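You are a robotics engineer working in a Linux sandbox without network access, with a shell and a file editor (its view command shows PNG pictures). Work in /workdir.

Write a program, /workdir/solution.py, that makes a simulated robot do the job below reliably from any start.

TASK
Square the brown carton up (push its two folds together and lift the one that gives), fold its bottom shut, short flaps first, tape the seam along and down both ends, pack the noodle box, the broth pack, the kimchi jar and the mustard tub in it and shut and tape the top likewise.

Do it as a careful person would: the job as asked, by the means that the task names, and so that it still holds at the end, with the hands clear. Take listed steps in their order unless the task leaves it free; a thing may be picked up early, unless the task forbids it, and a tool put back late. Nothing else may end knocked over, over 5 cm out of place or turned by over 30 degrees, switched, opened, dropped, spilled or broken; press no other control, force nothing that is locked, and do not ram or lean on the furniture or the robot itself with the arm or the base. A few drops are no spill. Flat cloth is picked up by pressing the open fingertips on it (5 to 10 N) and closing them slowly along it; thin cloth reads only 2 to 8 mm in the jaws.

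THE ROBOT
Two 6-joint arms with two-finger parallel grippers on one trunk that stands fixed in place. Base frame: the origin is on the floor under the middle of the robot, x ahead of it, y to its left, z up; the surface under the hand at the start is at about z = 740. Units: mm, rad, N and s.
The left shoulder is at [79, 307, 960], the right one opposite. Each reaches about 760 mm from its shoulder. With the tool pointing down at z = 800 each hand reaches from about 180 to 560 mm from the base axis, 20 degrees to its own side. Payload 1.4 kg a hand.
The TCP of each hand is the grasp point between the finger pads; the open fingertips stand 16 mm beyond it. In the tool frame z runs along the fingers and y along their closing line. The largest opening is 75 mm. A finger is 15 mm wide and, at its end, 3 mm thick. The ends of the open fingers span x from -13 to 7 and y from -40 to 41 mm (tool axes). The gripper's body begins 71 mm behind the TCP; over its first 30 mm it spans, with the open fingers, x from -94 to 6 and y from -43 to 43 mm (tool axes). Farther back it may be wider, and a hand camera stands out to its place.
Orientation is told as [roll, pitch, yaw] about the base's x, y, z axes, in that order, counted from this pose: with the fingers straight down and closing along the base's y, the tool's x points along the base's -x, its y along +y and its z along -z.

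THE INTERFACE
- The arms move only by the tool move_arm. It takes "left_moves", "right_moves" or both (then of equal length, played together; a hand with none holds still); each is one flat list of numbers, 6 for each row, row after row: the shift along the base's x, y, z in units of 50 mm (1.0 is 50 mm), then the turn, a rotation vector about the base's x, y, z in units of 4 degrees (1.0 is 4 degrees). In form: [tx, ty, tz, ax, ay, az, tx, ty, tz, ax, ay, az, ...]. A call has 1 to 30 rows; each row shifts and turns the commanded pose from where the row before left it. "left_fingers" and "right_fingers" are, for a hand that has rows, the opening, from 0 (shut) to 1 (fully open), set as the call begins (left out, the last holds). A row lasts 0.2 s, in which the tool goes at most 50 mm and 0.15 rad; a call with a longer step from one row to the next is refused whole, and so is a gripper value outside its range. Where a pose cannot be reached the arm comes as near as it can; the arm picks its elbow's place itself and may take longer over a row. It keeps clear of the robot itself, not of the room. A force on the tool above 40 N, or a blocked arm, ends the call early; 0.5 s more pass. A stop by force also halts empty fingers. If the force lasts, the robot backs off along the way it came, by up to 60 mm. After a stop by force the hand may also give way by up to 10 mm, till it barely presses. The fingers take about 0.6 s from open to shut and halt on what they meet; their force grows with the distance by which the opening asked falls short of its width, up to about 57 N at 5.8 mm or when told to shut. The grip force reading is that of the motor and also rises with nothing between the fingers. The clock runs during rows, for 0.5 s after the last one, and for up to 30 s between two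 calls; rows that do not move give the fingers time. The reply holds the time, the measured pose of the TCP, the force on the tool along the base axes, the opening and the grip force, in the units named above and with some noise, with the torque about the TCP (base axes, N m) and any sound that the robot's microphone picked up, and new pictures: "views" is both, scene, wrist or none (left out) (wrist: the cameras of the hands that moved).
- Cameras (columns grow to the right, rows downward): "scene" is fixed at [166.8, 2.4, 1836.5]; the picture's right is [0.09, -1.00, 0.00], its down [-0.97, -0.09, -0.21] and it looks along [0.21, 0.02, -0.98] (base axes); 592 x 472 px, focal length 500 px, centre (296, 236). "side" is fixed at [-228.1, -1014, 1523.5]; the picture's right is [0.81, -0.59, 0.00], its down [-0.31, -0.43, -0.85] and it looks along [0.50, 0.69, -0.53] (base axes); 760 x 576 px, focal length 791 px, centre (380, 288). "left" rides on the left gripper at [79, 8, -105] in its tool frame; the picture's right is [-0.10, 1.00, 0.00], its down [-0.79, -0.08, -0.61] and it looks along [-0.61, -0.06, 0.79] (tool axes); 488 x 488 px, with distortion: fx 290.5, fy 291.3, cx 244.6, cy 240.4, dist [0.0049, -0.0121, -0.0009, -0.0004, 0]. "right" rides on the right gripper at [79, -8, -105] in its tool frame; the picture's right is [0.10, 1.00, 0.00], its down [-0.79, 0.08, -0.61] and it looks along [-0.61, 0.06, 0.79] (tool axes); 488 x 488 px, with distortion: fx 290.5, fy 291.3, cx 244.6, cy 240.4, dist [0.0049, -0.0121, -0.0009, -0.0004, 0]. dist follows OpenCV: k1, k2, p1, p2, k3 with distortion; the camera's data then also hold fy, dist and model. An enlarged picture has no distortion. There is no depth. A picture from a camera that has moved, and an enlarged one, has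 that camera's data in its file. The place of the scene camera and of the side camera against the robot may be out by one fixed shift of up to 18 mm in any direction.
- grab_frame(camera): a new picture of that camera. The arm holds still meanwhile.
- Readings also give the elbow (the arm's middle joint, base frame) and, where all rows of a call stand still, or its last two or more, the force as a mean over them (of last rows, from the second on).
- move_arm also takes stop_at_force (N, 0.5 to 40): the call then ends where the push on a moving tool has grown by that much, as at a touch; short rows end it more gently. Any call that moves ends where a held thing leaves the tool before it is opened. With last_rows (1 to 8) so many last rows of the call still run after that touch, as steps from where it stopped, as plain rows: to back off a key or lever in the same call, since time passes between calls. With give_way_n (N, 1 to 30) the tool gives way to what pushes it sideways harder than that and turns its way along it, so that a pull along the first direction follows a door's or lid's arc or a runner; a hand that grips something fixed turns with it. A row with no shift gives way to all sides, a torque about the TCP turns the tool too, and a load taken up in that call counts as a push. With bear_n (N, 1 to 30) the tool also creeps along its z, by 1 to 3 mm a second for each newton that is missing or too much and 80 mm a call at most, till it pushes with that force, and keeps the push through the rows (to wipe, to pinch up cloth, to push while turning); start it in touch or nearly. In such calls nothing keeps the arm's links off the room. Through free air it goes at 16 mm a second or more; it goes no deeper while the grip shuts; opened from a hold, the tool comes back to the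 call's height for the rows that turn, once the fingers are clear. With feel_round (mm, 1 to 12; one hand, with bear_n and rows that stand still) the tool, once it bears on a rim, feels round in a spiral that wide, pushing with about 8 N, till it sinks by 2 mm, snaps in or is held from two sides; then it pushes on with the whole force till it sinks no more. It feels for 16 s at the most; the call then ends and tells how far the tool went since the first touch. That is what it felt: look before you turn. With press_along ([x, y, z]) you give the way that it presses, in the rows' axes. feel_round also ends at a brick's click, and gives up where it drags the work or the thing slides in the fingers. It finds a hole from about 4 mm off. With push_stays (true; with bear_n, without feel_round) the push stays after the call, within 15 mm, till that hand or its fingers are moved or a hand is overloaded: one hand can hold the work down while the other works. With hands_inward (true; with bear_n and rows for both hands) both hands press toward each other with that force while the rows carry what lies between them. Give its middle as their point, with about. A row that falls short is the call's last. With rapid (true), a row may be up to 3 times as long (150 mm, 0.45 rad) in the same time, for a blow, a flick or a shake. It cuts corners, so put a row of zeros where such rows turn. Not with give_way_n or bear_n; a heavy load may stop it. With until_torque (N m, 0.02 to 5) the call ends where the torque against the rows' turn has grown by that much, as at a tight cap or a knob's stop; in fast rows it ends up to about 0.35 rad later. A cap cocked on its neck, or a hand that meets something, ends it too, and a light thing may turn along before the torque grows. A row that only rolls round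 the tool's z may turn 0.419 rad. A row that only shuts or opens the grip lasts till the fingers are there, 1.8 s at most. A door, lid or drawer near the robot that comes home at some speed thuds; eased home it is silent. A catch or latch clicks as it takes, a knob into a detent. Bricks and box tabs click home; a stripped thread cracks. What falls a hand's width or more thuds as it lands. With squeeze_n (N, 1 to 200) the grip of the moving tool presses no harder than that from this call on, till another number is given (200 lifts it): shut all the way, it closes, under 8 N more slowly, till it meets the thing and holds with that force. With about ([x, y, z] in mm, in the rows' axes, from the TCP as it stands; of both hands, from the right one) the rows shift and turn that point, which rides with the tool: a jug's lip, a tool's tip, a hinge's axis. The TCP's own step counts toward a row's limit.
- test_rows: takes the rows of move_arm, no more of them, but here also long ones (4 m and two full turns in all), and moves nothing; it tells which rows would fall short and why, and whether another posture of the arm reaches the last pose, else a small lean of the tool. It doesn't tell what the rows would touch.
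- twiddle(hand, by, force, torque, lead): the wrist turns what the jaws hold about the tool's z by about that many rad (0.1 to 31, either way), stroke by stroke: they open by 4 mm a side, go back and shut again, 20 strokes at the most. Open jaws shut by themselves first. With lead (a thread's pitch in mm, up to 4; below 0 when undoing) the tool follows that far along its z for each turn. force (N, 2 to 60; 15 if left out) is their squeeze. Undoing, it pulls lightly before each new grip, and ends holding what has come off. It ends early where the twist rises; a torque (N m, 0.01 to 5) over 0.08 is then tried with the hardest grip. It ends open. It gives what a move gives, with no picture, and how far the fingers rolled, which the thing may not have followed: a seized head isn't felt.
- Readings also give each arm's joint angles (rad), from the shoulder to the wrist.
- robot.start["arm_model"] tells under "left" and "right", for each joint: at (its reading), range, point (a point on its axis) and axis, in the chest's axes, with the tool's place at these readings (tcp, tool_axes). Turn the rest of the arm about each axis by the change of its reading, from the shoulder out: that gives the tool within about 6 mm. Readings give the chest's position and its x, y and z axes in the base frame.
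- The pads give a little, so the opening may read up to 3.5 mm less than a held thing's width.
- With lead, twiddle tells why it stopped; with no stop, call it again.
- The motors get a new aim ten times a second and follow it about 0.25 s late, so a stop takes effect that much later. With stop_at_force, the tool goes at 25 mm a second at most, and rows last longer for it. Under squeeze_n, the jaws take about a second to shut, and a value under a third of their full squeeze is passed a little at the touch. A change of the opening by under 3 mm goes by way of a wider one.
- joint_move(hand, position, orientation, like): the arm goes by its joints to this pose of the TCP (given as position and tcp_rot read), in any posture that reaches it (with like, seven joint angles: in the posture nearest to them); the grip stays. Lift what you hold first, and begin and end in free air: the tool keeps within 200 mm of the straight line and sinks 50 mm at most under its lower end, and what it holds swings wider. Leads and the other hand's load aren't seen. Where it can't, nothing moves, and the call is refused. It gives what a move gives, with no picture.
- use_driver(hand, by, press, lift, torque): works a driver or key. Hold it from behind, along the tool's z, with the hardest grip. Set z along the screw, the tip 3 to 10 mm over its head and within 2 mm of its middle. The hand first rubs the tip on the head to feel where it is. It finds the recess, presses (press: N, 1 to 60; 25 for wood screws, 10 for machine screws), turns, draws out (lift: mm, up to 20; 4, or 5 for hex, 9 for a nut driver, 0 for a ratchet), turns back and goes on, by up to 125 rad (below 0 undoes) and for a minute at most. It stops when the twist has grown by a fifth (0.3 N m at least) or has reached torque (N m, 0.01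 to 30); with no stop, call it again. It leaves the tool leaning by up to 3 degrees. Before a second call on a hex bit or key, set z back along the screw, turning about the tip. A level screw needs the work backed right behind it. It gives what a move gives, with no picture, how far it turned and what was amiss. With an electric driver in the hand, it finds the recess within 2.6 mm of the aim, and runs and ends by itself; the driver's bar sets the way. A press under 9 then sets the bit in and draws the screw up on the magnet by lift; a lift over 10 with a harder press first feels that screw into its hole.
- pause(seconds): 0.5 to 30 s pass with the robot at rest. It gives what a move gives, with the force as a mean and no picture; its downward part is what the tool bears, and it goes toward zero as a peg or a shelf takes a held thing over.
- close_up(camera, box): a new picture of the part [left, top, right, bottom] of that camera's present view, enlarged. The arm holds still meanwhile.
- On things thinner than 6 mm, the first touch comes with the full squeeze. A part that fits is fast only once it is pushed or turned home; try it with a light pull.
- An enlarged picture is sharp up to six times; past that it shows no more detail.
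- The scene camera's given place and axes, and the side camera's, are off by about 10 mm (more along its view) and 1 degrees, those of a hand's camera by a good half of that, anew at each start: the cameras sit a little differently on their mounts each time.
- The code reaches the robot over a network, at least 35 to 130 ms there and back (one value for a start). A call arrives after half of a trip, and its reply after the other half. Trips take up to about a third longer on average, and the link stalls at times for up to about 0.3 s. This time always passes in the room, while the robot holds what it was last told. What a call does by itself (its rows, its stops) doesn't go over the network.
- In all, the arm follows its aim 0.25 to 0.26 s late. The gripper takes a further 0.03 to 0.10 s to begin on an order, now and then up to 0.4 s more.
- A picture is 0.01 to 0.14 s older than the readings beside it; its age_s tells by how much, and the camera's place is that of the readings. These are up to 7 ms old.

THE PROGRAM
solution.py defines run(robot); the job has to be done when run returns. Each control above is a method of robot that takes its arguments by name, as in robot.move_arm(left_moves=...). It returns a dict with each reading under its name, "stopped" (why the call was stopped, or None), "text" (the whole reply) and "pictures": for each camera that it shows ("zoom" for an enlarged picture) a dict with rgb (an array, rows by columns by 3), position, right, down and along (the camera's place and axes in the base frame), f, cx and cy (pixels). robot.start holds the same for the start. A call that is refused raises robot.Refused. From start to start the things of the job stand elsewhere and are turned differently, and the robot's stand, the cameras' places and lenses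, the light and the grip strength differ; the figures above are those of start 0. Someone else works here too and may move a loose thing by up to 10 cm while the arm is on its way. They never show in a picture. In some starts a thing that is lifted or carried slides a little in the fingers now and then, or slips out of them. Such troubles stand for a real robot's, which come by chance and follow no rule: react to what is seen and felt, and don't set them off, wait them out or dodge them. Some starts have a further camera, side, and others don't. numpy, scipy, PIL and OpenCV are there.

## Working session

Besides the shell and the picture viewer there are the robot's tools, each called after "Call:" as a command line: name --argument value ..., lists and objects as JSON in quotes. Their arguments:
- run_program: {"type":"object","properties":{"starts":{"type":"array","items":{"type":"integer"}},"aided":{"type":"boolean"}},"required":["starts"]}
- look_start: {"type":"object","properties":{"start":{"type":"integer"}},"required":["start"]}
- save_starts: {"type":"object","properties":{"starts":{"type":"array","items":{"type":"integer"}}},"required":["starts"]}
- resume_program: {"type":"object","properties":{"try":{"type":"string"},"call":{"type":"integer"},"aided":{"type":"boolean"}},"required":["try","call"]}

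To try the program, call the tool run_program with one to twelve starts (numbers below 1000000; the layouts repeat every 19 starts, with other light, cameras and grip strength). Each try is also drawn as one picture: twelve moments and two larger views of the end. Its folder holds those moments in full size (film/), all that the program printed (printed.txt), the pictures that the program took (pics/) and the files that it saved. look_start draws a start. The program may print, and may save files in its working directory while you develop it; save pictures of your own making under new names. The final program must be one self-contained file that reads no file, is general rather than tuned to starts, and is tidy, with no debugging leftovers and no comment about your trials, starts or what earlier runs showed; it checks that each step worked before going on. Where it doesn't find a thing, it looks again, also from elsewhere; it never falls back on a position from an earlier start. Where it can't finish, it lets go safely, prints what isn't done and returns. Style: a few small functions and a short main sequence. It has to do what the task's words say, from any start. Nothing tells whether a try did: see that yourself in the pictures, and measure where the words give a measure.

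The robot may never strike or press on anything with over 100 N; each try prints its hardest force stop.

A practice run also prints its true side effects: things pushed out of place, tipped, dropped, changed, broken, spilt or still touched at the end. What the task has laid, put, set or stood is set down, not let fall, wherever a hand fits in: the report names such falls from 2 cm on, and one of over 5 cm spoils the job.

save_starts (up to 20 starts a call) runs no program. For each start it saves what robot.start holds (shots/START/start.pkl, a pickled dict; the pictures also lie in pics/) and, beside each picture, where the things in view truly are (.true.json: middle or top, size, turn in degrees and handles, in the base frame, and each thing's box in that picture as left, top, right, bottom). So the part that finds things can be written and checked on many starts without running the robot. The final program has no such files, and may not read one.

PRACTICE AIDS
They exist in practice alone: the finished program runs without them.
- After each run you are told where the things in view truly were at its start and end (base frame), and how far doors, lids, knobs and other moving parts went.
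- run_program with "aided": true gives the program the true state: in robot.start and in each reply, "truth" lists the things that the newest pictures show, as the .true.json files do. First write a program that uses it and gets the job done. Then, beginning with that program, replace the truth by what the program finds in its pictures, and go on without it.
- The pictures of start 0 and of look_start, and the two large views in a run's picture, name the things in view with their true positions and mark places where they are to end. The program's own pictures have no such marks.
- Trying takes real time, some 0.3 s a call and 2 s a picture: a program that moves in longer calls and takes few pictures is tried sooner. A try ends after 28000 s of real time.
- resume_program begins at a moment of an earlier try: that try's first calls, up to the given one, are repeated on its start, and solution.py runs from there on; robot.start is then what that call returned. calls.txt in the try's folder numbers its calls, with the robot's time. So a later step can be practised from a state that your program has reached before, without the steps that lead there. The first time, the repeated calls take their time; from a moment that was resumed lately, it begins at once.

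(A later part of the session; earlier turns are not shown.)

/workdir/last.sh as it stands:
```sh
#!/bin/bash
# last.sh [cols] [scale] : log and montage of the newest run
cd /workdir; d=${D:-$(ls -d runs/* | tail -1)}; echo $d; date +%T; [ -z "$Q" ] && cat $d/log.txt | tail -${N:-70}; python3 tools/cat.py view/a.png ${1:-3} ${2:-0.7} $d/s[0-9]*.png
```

View /workdir/view/b.png

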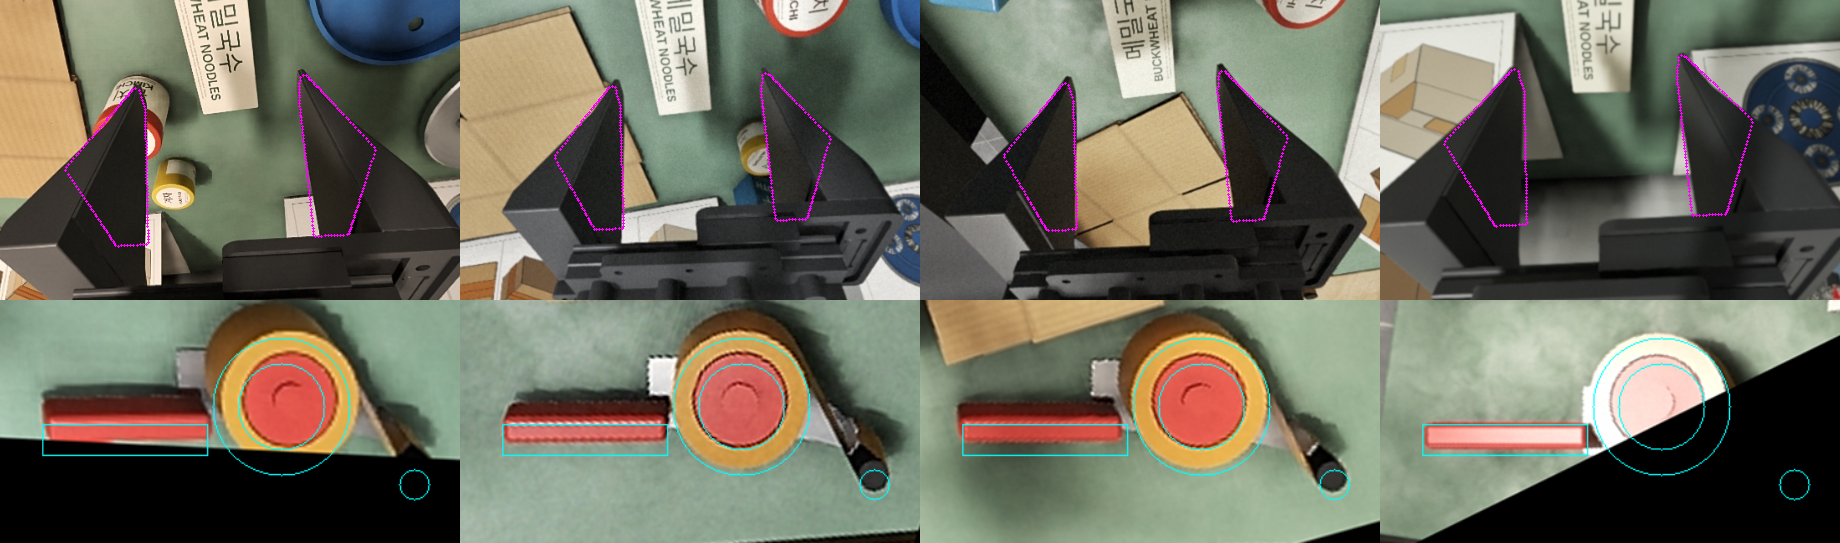

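```bash
cd /workdir; ls; wc -l src/* exp/*lib.py
```

```text
build.sh
exp
last.sh
lg.sh
pics
runs
shots
solution.py
src
start0
tools
view
   61 src/dev.py
   68 src/kin.py
  137 src/motion.py
  168 src/vision.py
   27 exp/boxlib.py
   51 exp/flaplib.py
   25 exp/fliplib.py
   51 exp/gunlib.py
    8 exp/holdlib.py
   58 exp/rolllib.py
   80 exp/tapelib.py
  734 total
```

```bash
cd /workdir; cat src/kin.py src/motion.py src/dev.py build.sh lg.sh
```

```text
import numpy as np
import cv2
from scipy.ndimage import uniform_filter1d
from scipy.spatial.transform import Rotation

TABLE = 740.0
X, Y, Z = np.eye(3)
DOWN = np.diag([-1.0, 1.0, -1.0])
RAD = np.pi / 180


def vec(*a):
    return np.array(a, float)


def unit(v):
    return np.asarray(v, float) / np.linalg.norm(v)


def turn(axis, deg):
    return cv2.Rodrigues(unit(axis) * deg * RAD)[0]


def rotvec(R):
    return Rotation.from_matrix(R).as_rotvec()


def aim(z, x):
    """Tool axes with the fingers along z and the camera's side toward x."""
    z = unit(z)
    x = unit(x - np.dot(x, z) * z)
    return np.column_stack([x, np.cross(z, x), z])


SHOULDER = {'left': vec(60, 300, 960), 'right': vec(60, -300, 960)}
LINKS = [(Z, 20 * X), (Y, 264 * Z), (Y, 252.2 * Z), (Y, 73.9 * Z), (X, 0 * Z), (Z, vec(44, 0, 166.3))]
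LIMITS = np.array([[-2.5, 2.5], [-1.536, 2.06], [0.21, 2.814], [-1.296, 1.776], [-1.536, 1.536], [-2.06, 2.06]])


def chain(side, q):
    """Axis and place of each joint, and the tool's pose, at these joint angles."""
    p, R, hinges = SHOULDER[side], np.eye(3), []
    for (axis, link), angle in zip(LINKS, q):
        hinges.append((R @ axis, p))
        R = R @ turn(axis, angle / RAD)
        p = p + R @ link
    return hinges, (p, R)


def joints(side, p, R):
    """The six joint angles for a tool pose, elbow up; the arm is stretched where the pose is too far."""
    w = p - R @ LINKS[5][1] - SHOULDER[side]
    azimuth = np.arctan2(w[1], w[0])
    L = turn(Z, -azimuth / RAD) @ R
    pitch = np.arctan2(L[0, 2], L[2, 2]) % (2 * np.pi)
    r = np.hypot(w[0], w[1]) - 20 - 73.9 * np.sin(pitch)
    h = w[2] - 73.9 * np.cos(pitch)
    bend = np.arccos(np.clip((r * r + h * h - 264.0 ** 2 - 252.2 ** 2) / (2 * 264.0 * 252.2), -1, 1))
    lift = np.arctan2(r, h) - np.arctan2(252.2 * np.sin(bend), 264.0 + 252.2 * np.cos(bend))
    across = vec(np.cos(pitch), 0, -np.sin(pitch))
    roll = np.arctan2(-across @ L[:, 1], across @ L[:, 0])
    return vec(azimuth, lift, bend, pitch - lift - bend, -np.arcsin(L[1, 2]), roll)


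def slack(side, p, R):
    """How far (rad) the tightest joint is from its end at this pose; below 0: out of reach."""
    q = joints(side, p, R)
    return min((q - LIMITS[:, 0]).min(), (LIMITS[:, 1] - q).min())


TIP = vec(-3, 0, 16)
TCP = vec(0, 0, 0)
STIFFNESS = vec(400, 400, 400, 13, 10.5, 10) * 1000


class Failed(Exception):
    """A step of the job could not be done."""


class Hand:
    """One arm. Its joints are springs, so it is aimed past where it is to be by what its loads bend it."""

    def __init__(self, rig, side):
        self.rig, self.side = rig, side
        self.weight, self.centre = 0.0, TCP
        self.sync()

    def read(self, name):
        return np.array(self.rig.last[self.side + '_' + name], float)

    @property
    def at(self):
        return self.read('position')

    @property
    def axes(self):
        return Rotation.from_euler('xyz', self.read('tcp_rot')).as_matrix() @ DOWN

    @property
    def force(self):
        return self.read('force')

    @property
    def width(self):
        return float(self.read('grip_width'))

    def where(self, point=TIP):
        return self.at + self.axes @ point

    def pose(self, P, R, push=TCP, point=TIP):
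        """The aim that brings a point of the tool to P, with axes R, while it pushes there with this force."""
        p = P - R @ point
        q = joints(self.side, p, R)
        hinges, (reached, _) = chain(self.side, q)
        forces = [(P, push), (p + R @ self.centre, self.weight * Z)]
        torques = vec(*[sum(axis @ np.cross(at - place, f) for at, f in forces) for axis, place in hinges])
        bent, R = chain(self.side, q + torques / STIFFNESS)[1]
        return p + bent - reached, R

    def swing(self, goal, steps=8):
        """The aims on the way to a goal when each joint turns evenly."""
        a, b = joints(self.side, self.p, self.R), joints(self.side, *goal)
        return [chain(self.side, a + (b - a) * k / steps)[1] for k in range(1, steps)] + [goal]

    def sync(self):
        """Work the aim out from the readings; right only where the tool touches nothing."""
        self.p, self.R = self.pose(self.at, self.axes, point=TCP)

    def go(self, *aims, fingers=None, **options):
        return self.rig.play({self: list(aims)}, {self: fingers}, **options)

    def shift(self, d, **options):
        return self.go((self.p + d, self.R), **options)

    def settle(self, P, R, point=TIP, **options):
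        """Bring a point of the free tool closely to P."""
        self.go(self.pose(P, R, point=point), **options)
        self.sync()
        self.go(self.pose(P, R, point=point), speed=60)

    def touch(self, d, force=4):
        """Feel along d; True where the tool met something."""
        return not self.shift(d, speed=15, stop_at_force=force)

    def bear(self, P, R, push, point=TIP, tries=6):
        """From P on, go the way of a push until something takes it; where the point then is, or None."""
        way = unit(push)
        for _ in range(tries):
            self.go(self.pose(P, R, push, point), speed=50)
            gone = (self.where(point) - P) @ way
            give = (self.p + self.R @ point - self.pose(P, R, point=point)[0] - self.pose(P, R, point=point)[1] @ point) @ way
            if gone < 0.35 * give:
                return self.where(point)
            P = P + gone * way

    def leave(self, d, **options):
        """Go by d into free air."""
        self.shift(d, **options)
        self.sync()

    def grip(self, opening, rows=4, **options):
        return self.go(*[(self.p, self.R)] * rows, fingers=opening, **options)


class Rig:
    def __init__(self, robot):
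        self.robot, self.last = robot, robot.start
        self.left, self.right = Hand(self, 'left'), Hand(self, 'right')

    def play(self, paths, fingers=None, speed=200.0, spin=35.0, **options):
        """Take the hands through their aims together (mm/s, degrees/s). True if nothing stopped them."""
        tracks = self.tracks(paths, speed, spin)
        count = len(next(iter(tracks.values()))) - 1
        for first in range(0, count, 30):
            call = dict(options)
            for hand, track in tracks.items():
                part = track[first:first + 31]
                call[hand.side + '_moves'] = [float(v) for (p0, R0), (p1, R1) in zip(part, part[1:])
                                              for v in np.r_[(p1 - p0) / 50, rotvec(R1 @ R0.T) / (4 * RAD)]]
                if fingers and fingers.get(hand) is not None:
                    call[hand.side + '_fingers'] = float(np.clip(fingers[hand], 0, 1))
                hand.p, hand.R = part[-1]
            self.last = self.robot.move_arm(**call)
            stopped = self.last['stopped'] or 'out of reach' in self.last['text']
            if stopped:
                for hand in tracks:
                    hand.sync()
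            TRACE(self, list(tracks))
            if stopped:
                return False
        return True

    @staticmethod
    def tracks(paths, speed, spin):
        tracks = {hand: [(hand.p, hand.R)] for hand in paths}
        for k in range(max(map(len, paths.values()))):
            legs = {hand: (tracks[hand][-1], path[min(k, len(path) - 1)]) for hand, path in paths.items()}
            rows = max(max(np.linalg.norm(p1 - p0) / speed, np.linalg.norm(rotvec(R1 @ R0.T)) / (spin * RAD))
                       for (p0, R0), (p1, R1) in legs.values())
            rows = max(1, int(np.ceil(rows / 0.2 - 1e-6)))
            for hand, ((p0, R0), (p1, R1)) in legs.items():
                w = rotvec(R1 @ R0.T)
                tracks[hand] += [(p0 + (p1 - p0) * t, Rotation.from_rotvec(w * t).as_matrix() @ R0)
                                 for t in np.arange(1, rows + 1) / rows]
        return tracks


# ---- development helpers
import json, pickle
np.set_printoptions(precision=1, suppress=True, linewidth=200)
_LOG = open('log.txt', 'a')
def log(*a):
    print(*a, file=_LOG, flush=True)
def TRACE(rig, hands):
    r = rig.last
    s = ' | '.join('%s p%s e%s er%.1f F%s w%.1f sl%.2f' % (h.side[0], np.round(h.at).astype(int), np.round(h.at - h.p), np.linalg.norm(rotvec(h.axes @ h.R.T)) / RAD, np.round(h.force), h.width, slack(h.side, h.p, h.R)) for h in hands)
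    log('  t%.1f' % r['t'], s, ('STOP ' + str(r['stopped'])[:110]) if r['stopped'] else '')
    extra = [l for l in r['text'].split('\n') if any(k in l for k in ('sound', 'short', 'heard', 'slid', 'click', 'thud'))]
    if extra: log('     !', ' / '.join(extra)[:250])
TRUTH = {}
def truth(r):
    T = {t['name'].replace('brown carton ', ''): t for t in r.get('truth', [])}
    TRUTH.update(T)
    return T
def tlog(T, tag=''):
    s = []
    for n in ('right wall', 'left wall', 'back wall'):
        if n in T: s.append('%s=%.0f' % (n[0] + 'W', T[n]['now']))
    for e in ('bottom', 'top'):
        for n in ('left', 'right', 'front', 'back'):
            k = '%s %s flap' % (n, e)
            if k in T: s.append('%s=%.0f' % (n[0] + e[0].upper(), T[k]['now']))
    for k in T:
        if k in ('brown carton', 'red tape gun'): s.append('%s %s yaw%s tilt%s' % (k, T[k]['centre'], T[k]['yaw'], T[k]['tilt']))
        elif 'tape' in k or 'strip' in k: s.append(str(T[k]))
    log('TRUTH', tag, ' '.join(s))
def snap(rig, tag, cam='side', box=None):
    r = rig.robot.grab_frame(camera=cam) if box is None else rig.robot.close_up(camera=cam, box=[float(b) for b in box])
    pic = r['pictures']['zoom' if box is not None else cam]
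    snap.n += 1
    cv2.imwrite('s%02d_%s.png' % (snap.n, tag), pic['rgb'][..., ::-1])
    T = truth(r); tlog(T, tag)
    return T, pic
snap.n = 0
def _proj(pic, P):
    d = np.asarray(P, float) - pic['position']
    return vec(pic['cx'] + pic['f'] * (d @ pic['right']) / (d @ pic['along']), pic['cy'] + pic['f'] * (d @ pic['down']) / (d @ pic['along']))
_CAMS = {}
def zoom(rig, tag, P, size=250, cam='side'):
    if cam not in _CAMS:
        _CAMS[cam] = rig.robot.start['pictures'].get(cam) or rig.robot.grab_frame(camera=cam)['pictures'][cam]
    pic = _CAMS[cam]
    c = _proj(pic, P); h = size * pic['f'] / ((np.asarray(P) - pic['position']) @ pic['along'])
    H, W = pic['rgb'].shape[:2]; hw, hh = min(h * W / H, W / 2), min(h, H / 2)
    c = np.clip(c, [hw, hh], [W - hw, H - hh])
    return snap(rig, tag, cam, [c[0] - hw, c[1] - hh, c[0] + hw, c[1] + hh])
def tip_at(h): return h.at + h.axes @ vec(-3, 0, 16)

def wz(rig, tag, cam, P, size):
    _CAMS[cam] = rig.robot.grab_frame(camera=cam)['pictures'][cam]
    T, pic = zoom(rig, tag, P, size, cam)
    pickle.dump(pic, open(tag + '.pkl', 'wb'))
    return T
def quiet():
    global TRACE
    TRACE = lambda *a: None
#!/bin/bash
# build.sh files... : concatenates src files into solution.py
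cd /workdir; cat src/kin.py src/motion.py src/dev.py "$@" > solution.py; python3 -m py_compile solution.py; rm -rf __pycache__
#!/bin/bash
/workdir/last.sh "$@" | sed 's/ sl0.[3-9][0-9]//g; s/ sl1.[0-9]*//g; s/red tape gun/gun/; s/ e\[[^]]*\]//g; s/\.0,/,/g; s/\.0\]/]/g; s/w0.0//g; s/\. / /g; s/  */ /g; s/the force on the tool changed.*/touch/' | sed "s/ [lrfb][WBT]=-\?0\b//g" | cut -c1-${W:-170}
```

```bash
cd /workdir; cat src/vision.py; cat tools/v2.py
```

```text
# ---------------------------------------------------------------- seeing

class Frame:
    """Where something stands: a point under its middle and the azimuth of its length."""

    def __init__(self, x, y, azimuth=0.0, z=TABLE):
        self.origin, self.azimuth = vec(x, y, z), azimuth
        self.axes = turn(Z, azimuth)
        self.along, self.across = self.axes[:, 0], self.axes[:, 1]

    def at(self, a=0, b=0, z=0):
        return self.origin + self.axes @ vec(a, b, z)

    def local(self, P):
        return (P - self.origin) @ self.axes

    def moved(self, a=0, b=0, z=0, by=0):
        x, y, z = self.at(a, b, z)
        return Frame(x, y, self.azimuth + by, z)

    def facing(self, azimuth, period=180):
        """The same, counted the way round that is nearest to an azimuth."""
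        return self.moved(by=period * round((azimuth - self.azimuth) / period))


def block(length, width, height, at=(0, 0, 0)):
    return np.array([(a * length / 2, b * width / 2, c * height) for a in (-1, 1) for b in (-1, 1) for c in (0, 1)]) + at


def drum(width, height, at=(0, 0, 0)):
    angles = np.arange(24) * np.pi / 12
    return np.array([(width / 2 * np.cos(a), width / 2 * np.sin(a), z) for a in angles for z in (0, height)]) + at


class Shape:
    """How a thing looks: convex parts, a colour and its share, and the turn after which it looks the same."""

    def __init__(self, parts, colour, share, period):
        self.parts, self.colour, self.share, self.period = parts, colour, share, period
        self.size = np.ptp(np.vstack(parts), axis=0)


class View:
    """A picture with its camera, sorted by colour."""

    def __init__(self, picture, shift=TCP):
        self.origin = picture['position'] + shift
        self.axes = np.column_stack([picture[k] for k in ('right', 'down', 'along')])
        self.lens = np.array([[picture['f'], 0, picture['cx']], [0, picture.get('fy', picture['f']), picture['cy']], Z])
        rgb = picture['rgb']
        if picture.get('dist') is not None:
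            rgb = cv2.undistort(rgb, self.lens, np.array(picture['dist'], float))
        r, g, b = np.log(cv2.GaussianBlur(rgb.astype(np.float32), (0, 0), 0.7) + 12).transpose(2, 0, 1)
        green, warm, light = g - (r + b) / 2, (r - b) / 2, (r + g + b) / 3
        grey = (abs(green) < 0.04) & (abs(warm) < 0.12) & (light > 4)
        if grey.mean() > 0.003:
            warm = warm - np.median(warm[grey])
        table = (green > 0.1) & (abs(warm) < 0.1)
        light = light - (np.median(light[table]) if table.mean() > 0.01 else np.percentile(light, 70))
        table = (green - warm > np.interp(light, (-1, 0, 0.3), (0.1, 0.075, 0.04))) & (green + warm > 0.03) & (abs(warm) < 0.15)
        dark = (light < -0.35) & ~table & (abs(warm) < 0.13) & (green > -0.1)
        red = (green < -0.12) & (warm > 0.15)
        masks = {'table': table, 'dark': dark, 'light': ~dark, 'thing': ~table & ~dark, 'red': red, 'not red': ~red & ~dark,
                 'brown': (warm > 0.12) & (warm < 0.5) & (green > -0.03) & (green < 0.16) & ~table,
                 'pale': (light > -0.1) & ~table & (abs(warm - 0.03) < 0.12) & (green > -0.05),
                 'blue': warm < -0.17, 'yellow': (green > 0.16) & (warm > 0.2)}
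        self.masks = {name: mask.astype(np.float32) for name, mask in masks.items()}

    def project(self, P):
        seen = (P - self.origin) @ self.axes @ self.lens.T
        return seen[..., :2] / np.maximum(seen[..., 2:], 1)

    def sample(self, mask, pixels):
        return cv2.remap(self.masks[mask], pixels.astype(np.float32), None, cv2.INTER_LINEAR)

    def outline(self, parts):
        """Points along the outlines of convex parts, and the way out at each in the picture."""
        points, normals = [], []
        for part in parts:
            pixels = self.project(part)
            hull = cv2.convexHull(pixels.astype(np.float32), returnPoints=False).ravel()
            for i, j in zip(hull, np.roll(hull, -1)):
                step = pixels[j] - pixels[i]
                count = int(np.clip(np.linalg.norm(step) / 3, 1, 60))
                points += [part[i] + (part[j] - part[i]) * (k + 0.5) / count for k in range(count)]
                normals += [unit((step[1], -step[0]))] * count
        return np.array(points), np.array(normals)

    def edges(self, pixels, normals, reach, inside, outside):
        """How far out from each pixel the inside gives way to the outside, and whether it does."""
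        steps = np.arange(-reach - 4, reach + 4.1, 0.5)
        lines = pixels[:, None] + steps[:, None] * normals[:, None]
        inner, outer = (uniform_filter1d(self.sample(mask, lines), 5) for mask in (inside, outside))
        score = inner[:, :-12] * outer[:, 12:] * (1 - 0.25 * abs(steps[6:-6]) / reach)
        best = steps[6:-6][score.argmax(1)]
        weight = score ** 4 * (abs(steps[6:-6] - best[:, None]) < 4) + 1e-9
        return weight @ steps[6:-6] / weight.sum(1), score.max(1) > 0.5

    def fit(self, parts, origin, axes, spread, reach=20, inside='thing', outside='table'):
        """Shift and turn a model till its outline lies on edges; spread: how far (mm, degrees) it may be off.
        Gives its origin, its axes and the share of its outline that was found."""
        def posed(points, x):
            return origin + x[:3] + (points - origin) @ Rotation.from_rotvec(x[3:] * RAD).as_matrix().T

        parts, x = [origin + part @ axes.T for part in parts], np.zeros(6)
        pixel = np.linalg.norm(origin - self.origin) / self.lens[0, 0]
        for share in (1, 1, 0.6, 0.4, 0.25, 0.15, 0.1):
            points, normals = self.outline([posed(part, x) for part in parts])
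            pixels = self.project(points)
            width = max(3.0, round(share * reach / pixel))
            gaps, found = self.edges(pixels, normals, width, inside, outside)
            points = origin + (points - origin - x[:3]) @ Rotation.from_rotvec(x[3:] * RAD).as_matrix()
            slopes = np.column_stack([((self.project(posed(points, x + d)) - pixels) * normals).sum(1) for d in np.eye(6)])
            step, prior = np.zeros(6), np.diag(30 / np.square(spread))
            for _ in range(4):
                weights = found / (1 + np.square((gaps - slopes @ step) / (0.4 * width)))
                step = np.linalg.solve(slopes.T * weights @ slopes + prior, slopes.T @ (weights * gaps) - prior @ x)
            x = x + step
        support = np.mean(found & (abs(gaps - slopes @ step) < max(1.5, 2.5 / pixel)))
        return origin + x[:3], Rotation.from_rotvec(x[3:] * RAD).as_matrix() @ axes, support

    def guesses(self, shape, near, radius, count=3):
        """The likeliest places of a shape within a radius, from a map of the picture at its height."""
        cell, inside = max(3.0, shape.size[:2].min() / 25), 'brown' if shape.colour == 'brown' else 'thing'
        extent = int(abs(np.vstack(shape.parts)[:, :2]).max() * 1.42 / cell) + 5
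        span = np.arange(-int(radius / cell) - extent, int(radius / cell) + extent + 1) * cell
        grid = np.stack(np.broadcast_arrays(near[0] + span, near[1] + span[:, None], near[2] + 0.7 * shape.size[2]), -1)
        maps = {name: self.sample(name, self.project(grid)) for name in (shape.colour, inside, 'table')}
        azimuths, scores = np.arange(0, shape.period, 10), []
        for azimuth in azimuths:
            body = np.zeros((2 * extent + 1,) * 2, np.float32)
            for part in shape.parts:
                corners = np.round((part @ turn(Z, azimuth).T)[:, :2] / cell + extent).astype(np.int32)
                cv2.fillConvexPoly(body, cv2.convexHull(corners), 1)
            rim = cv2.dilate(body, np.ones((9, 9))) - cv2.dilate(body, np.ones((3, 3)))
            colour, filled, free = (cv2.filter2D(maps[name], -1, kernel / kernel.sum())
                                    for name, kernel in ((shape.colour, body), (inside, body), ('table', rim)))
            scores.append(np.minimum(colour / shape.share, 1) * filled ** 2 * (0.2 + free))
        best = np.max(scores, 0) * (np.hypot(span, span[:, None]) <= radius)
        for _ in range(count):
            i, j = np.unravel_index(best.argmax(), best.shape)
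            if best[i, j] < 0.15:
                return
            yield Frame(*grid[i, j, :2], azimuths[np.argmax([s[i, j] for s in scores])], near[2]), best[i, j]
            cv2.circle(best, (int(j), int(i)), extent // 2, 0, -1)

    def find(self, shape, near, radius, tilt=0.01):
        """Where a shape stands, or None."""
        found, inside = [], 'brown' if shape.colour == 'brown' else 'thing'
        for guess, score in self.guesses(shape, near, radius):
            spread = vec(30, 30, 25, tilt, tilt, 15)
            origin, axes, support = self.fit(shape.parts, guess.origin, guess.axes, spread, 12 + shape.size[2] / 8, inside)
            found.append((support * score, support, origin, axes))
        if found:
            _, support, origin, axes = max(found, key=lambda f: f[0])
            self.debug = (_, support, origin, axes)
            if support > 0.3:
                return Frame(*origin[:2], np.arctan2(axes[1, 0], axes[0, 0]) / RAD, near[2])


GROCERIES = {'noodle box': Shape([block(150, 48, 34)], 'pale', 0.6, 180),
             'kimchi jar': Shape([drum(54, 60)], 'red', 0.15, 1),
             'broth pack': Shape([block(56, 40, 64)], 'blue', 0.5, 180),
             'mustard tub': Shape([drum(46, 40)], 'yellow', 0.15, 1)}
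GUN = Shape([block(129, 24, 30, (7.5, 0, 14)), drum(108, 50, (130, 26, 4))], 'red', 0.3, 360)
FLAT = Shape([block(365, 261, 9)], 'brown', 0.8, 180)
exec(open('/workdir/tools/vlib.py').read())
from scipy.optimize import least_squares
FINGER=np.array([(x,s*y,z) for x,y,z in ((5,2.5,16),(-7,2.5,16),(5,7.5,-10),(-31,7.5,-10),(5,15,-30),(-50,15,-30)) for s in (1,-1)],float)
ims=[]
for d in sys.argv[1:]:
    D=pickle.load(open(d+'/data.pkl','rb')); T=D['truth']
    pic=D['scene']['pictures']['scene']; v=View(pic); obs=[]
    for name,sh in SH.items():
        f=v.find(sh,vec(430,50 if name in GROCERIES else -250,740),450)
        if not f or name=='gun': continue
        _,sup,o,A=v.debug; t=truthframe(T,name)
        if name=='flat': print('flat dz %.1f sup %.2f'%(o[2]-740,sup),o-t.origin); obs+=[(t.facing(f.azimuth).at(a,b,5),v.project(o+A@vec(a,b,5))) for a in(-185,185) for b in(-131,131)]
        else: obs.append((t.at(0,0,sh.size[2]/2),v.project(o+vec(0,0,sh.size[2]/2))))
    P=np.array([o[0] for o in obs]); U=np.array([o[1] for o in obs]); o0,A0=v.origin.copy(),v.axes.copy()
    def res(x):
        v.origin=o0+x[:3]; v.axes=Rotation.from_rotvec(x[3:]*RAD).as_matrix()@A0
        return np.r_[(v.project(P)-U).ravel()/.5,x[:3]/15,x[3:]/1]
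    s=least_squares(res,np.zeros(6)); res(s.x); print(d[-8:],s.x,'rms %.2f'%(.5*s.fun[:-6].std()))
    z=View(D['tips']['pictures']['zoom']); z.origin=v.origin; z.axes=Rotation.from_rotvec(s.x[3:]*RAD).as_matrix()@z.axes
    im=classes(z)
    for side in ('left','right'):
        c=truthframe(T,'flat').at(0,0,120)+(90 if side=='left' else -60)*Y; c[0]=max(c[0],380); out=unit((c-SHOULDER[side])*(1,1,0)); R=aim(out*np.sin(60*RAD)-Z*.5,np.cross(out,Z)*(1 if side=='right' else -1)); p=c-R@TIP
        o,A,sup=z.fit([FINGER],p,R,vec(20,20,.01,.01,.01,4),15,'dark','light'); draw(im,z,[FINGER],o,A); draw(im,z,[FINGER],p,R,(255,255,0))
        print('   ',side,o-p,rotvec(A@R.T)/RAD,'%.2f'%sup)
    ims.append(im)
cv2.imwrite('view/b.png',np.vstack([np.hstack(ims[:2]),np.hstack(ims[2:4])]))
```

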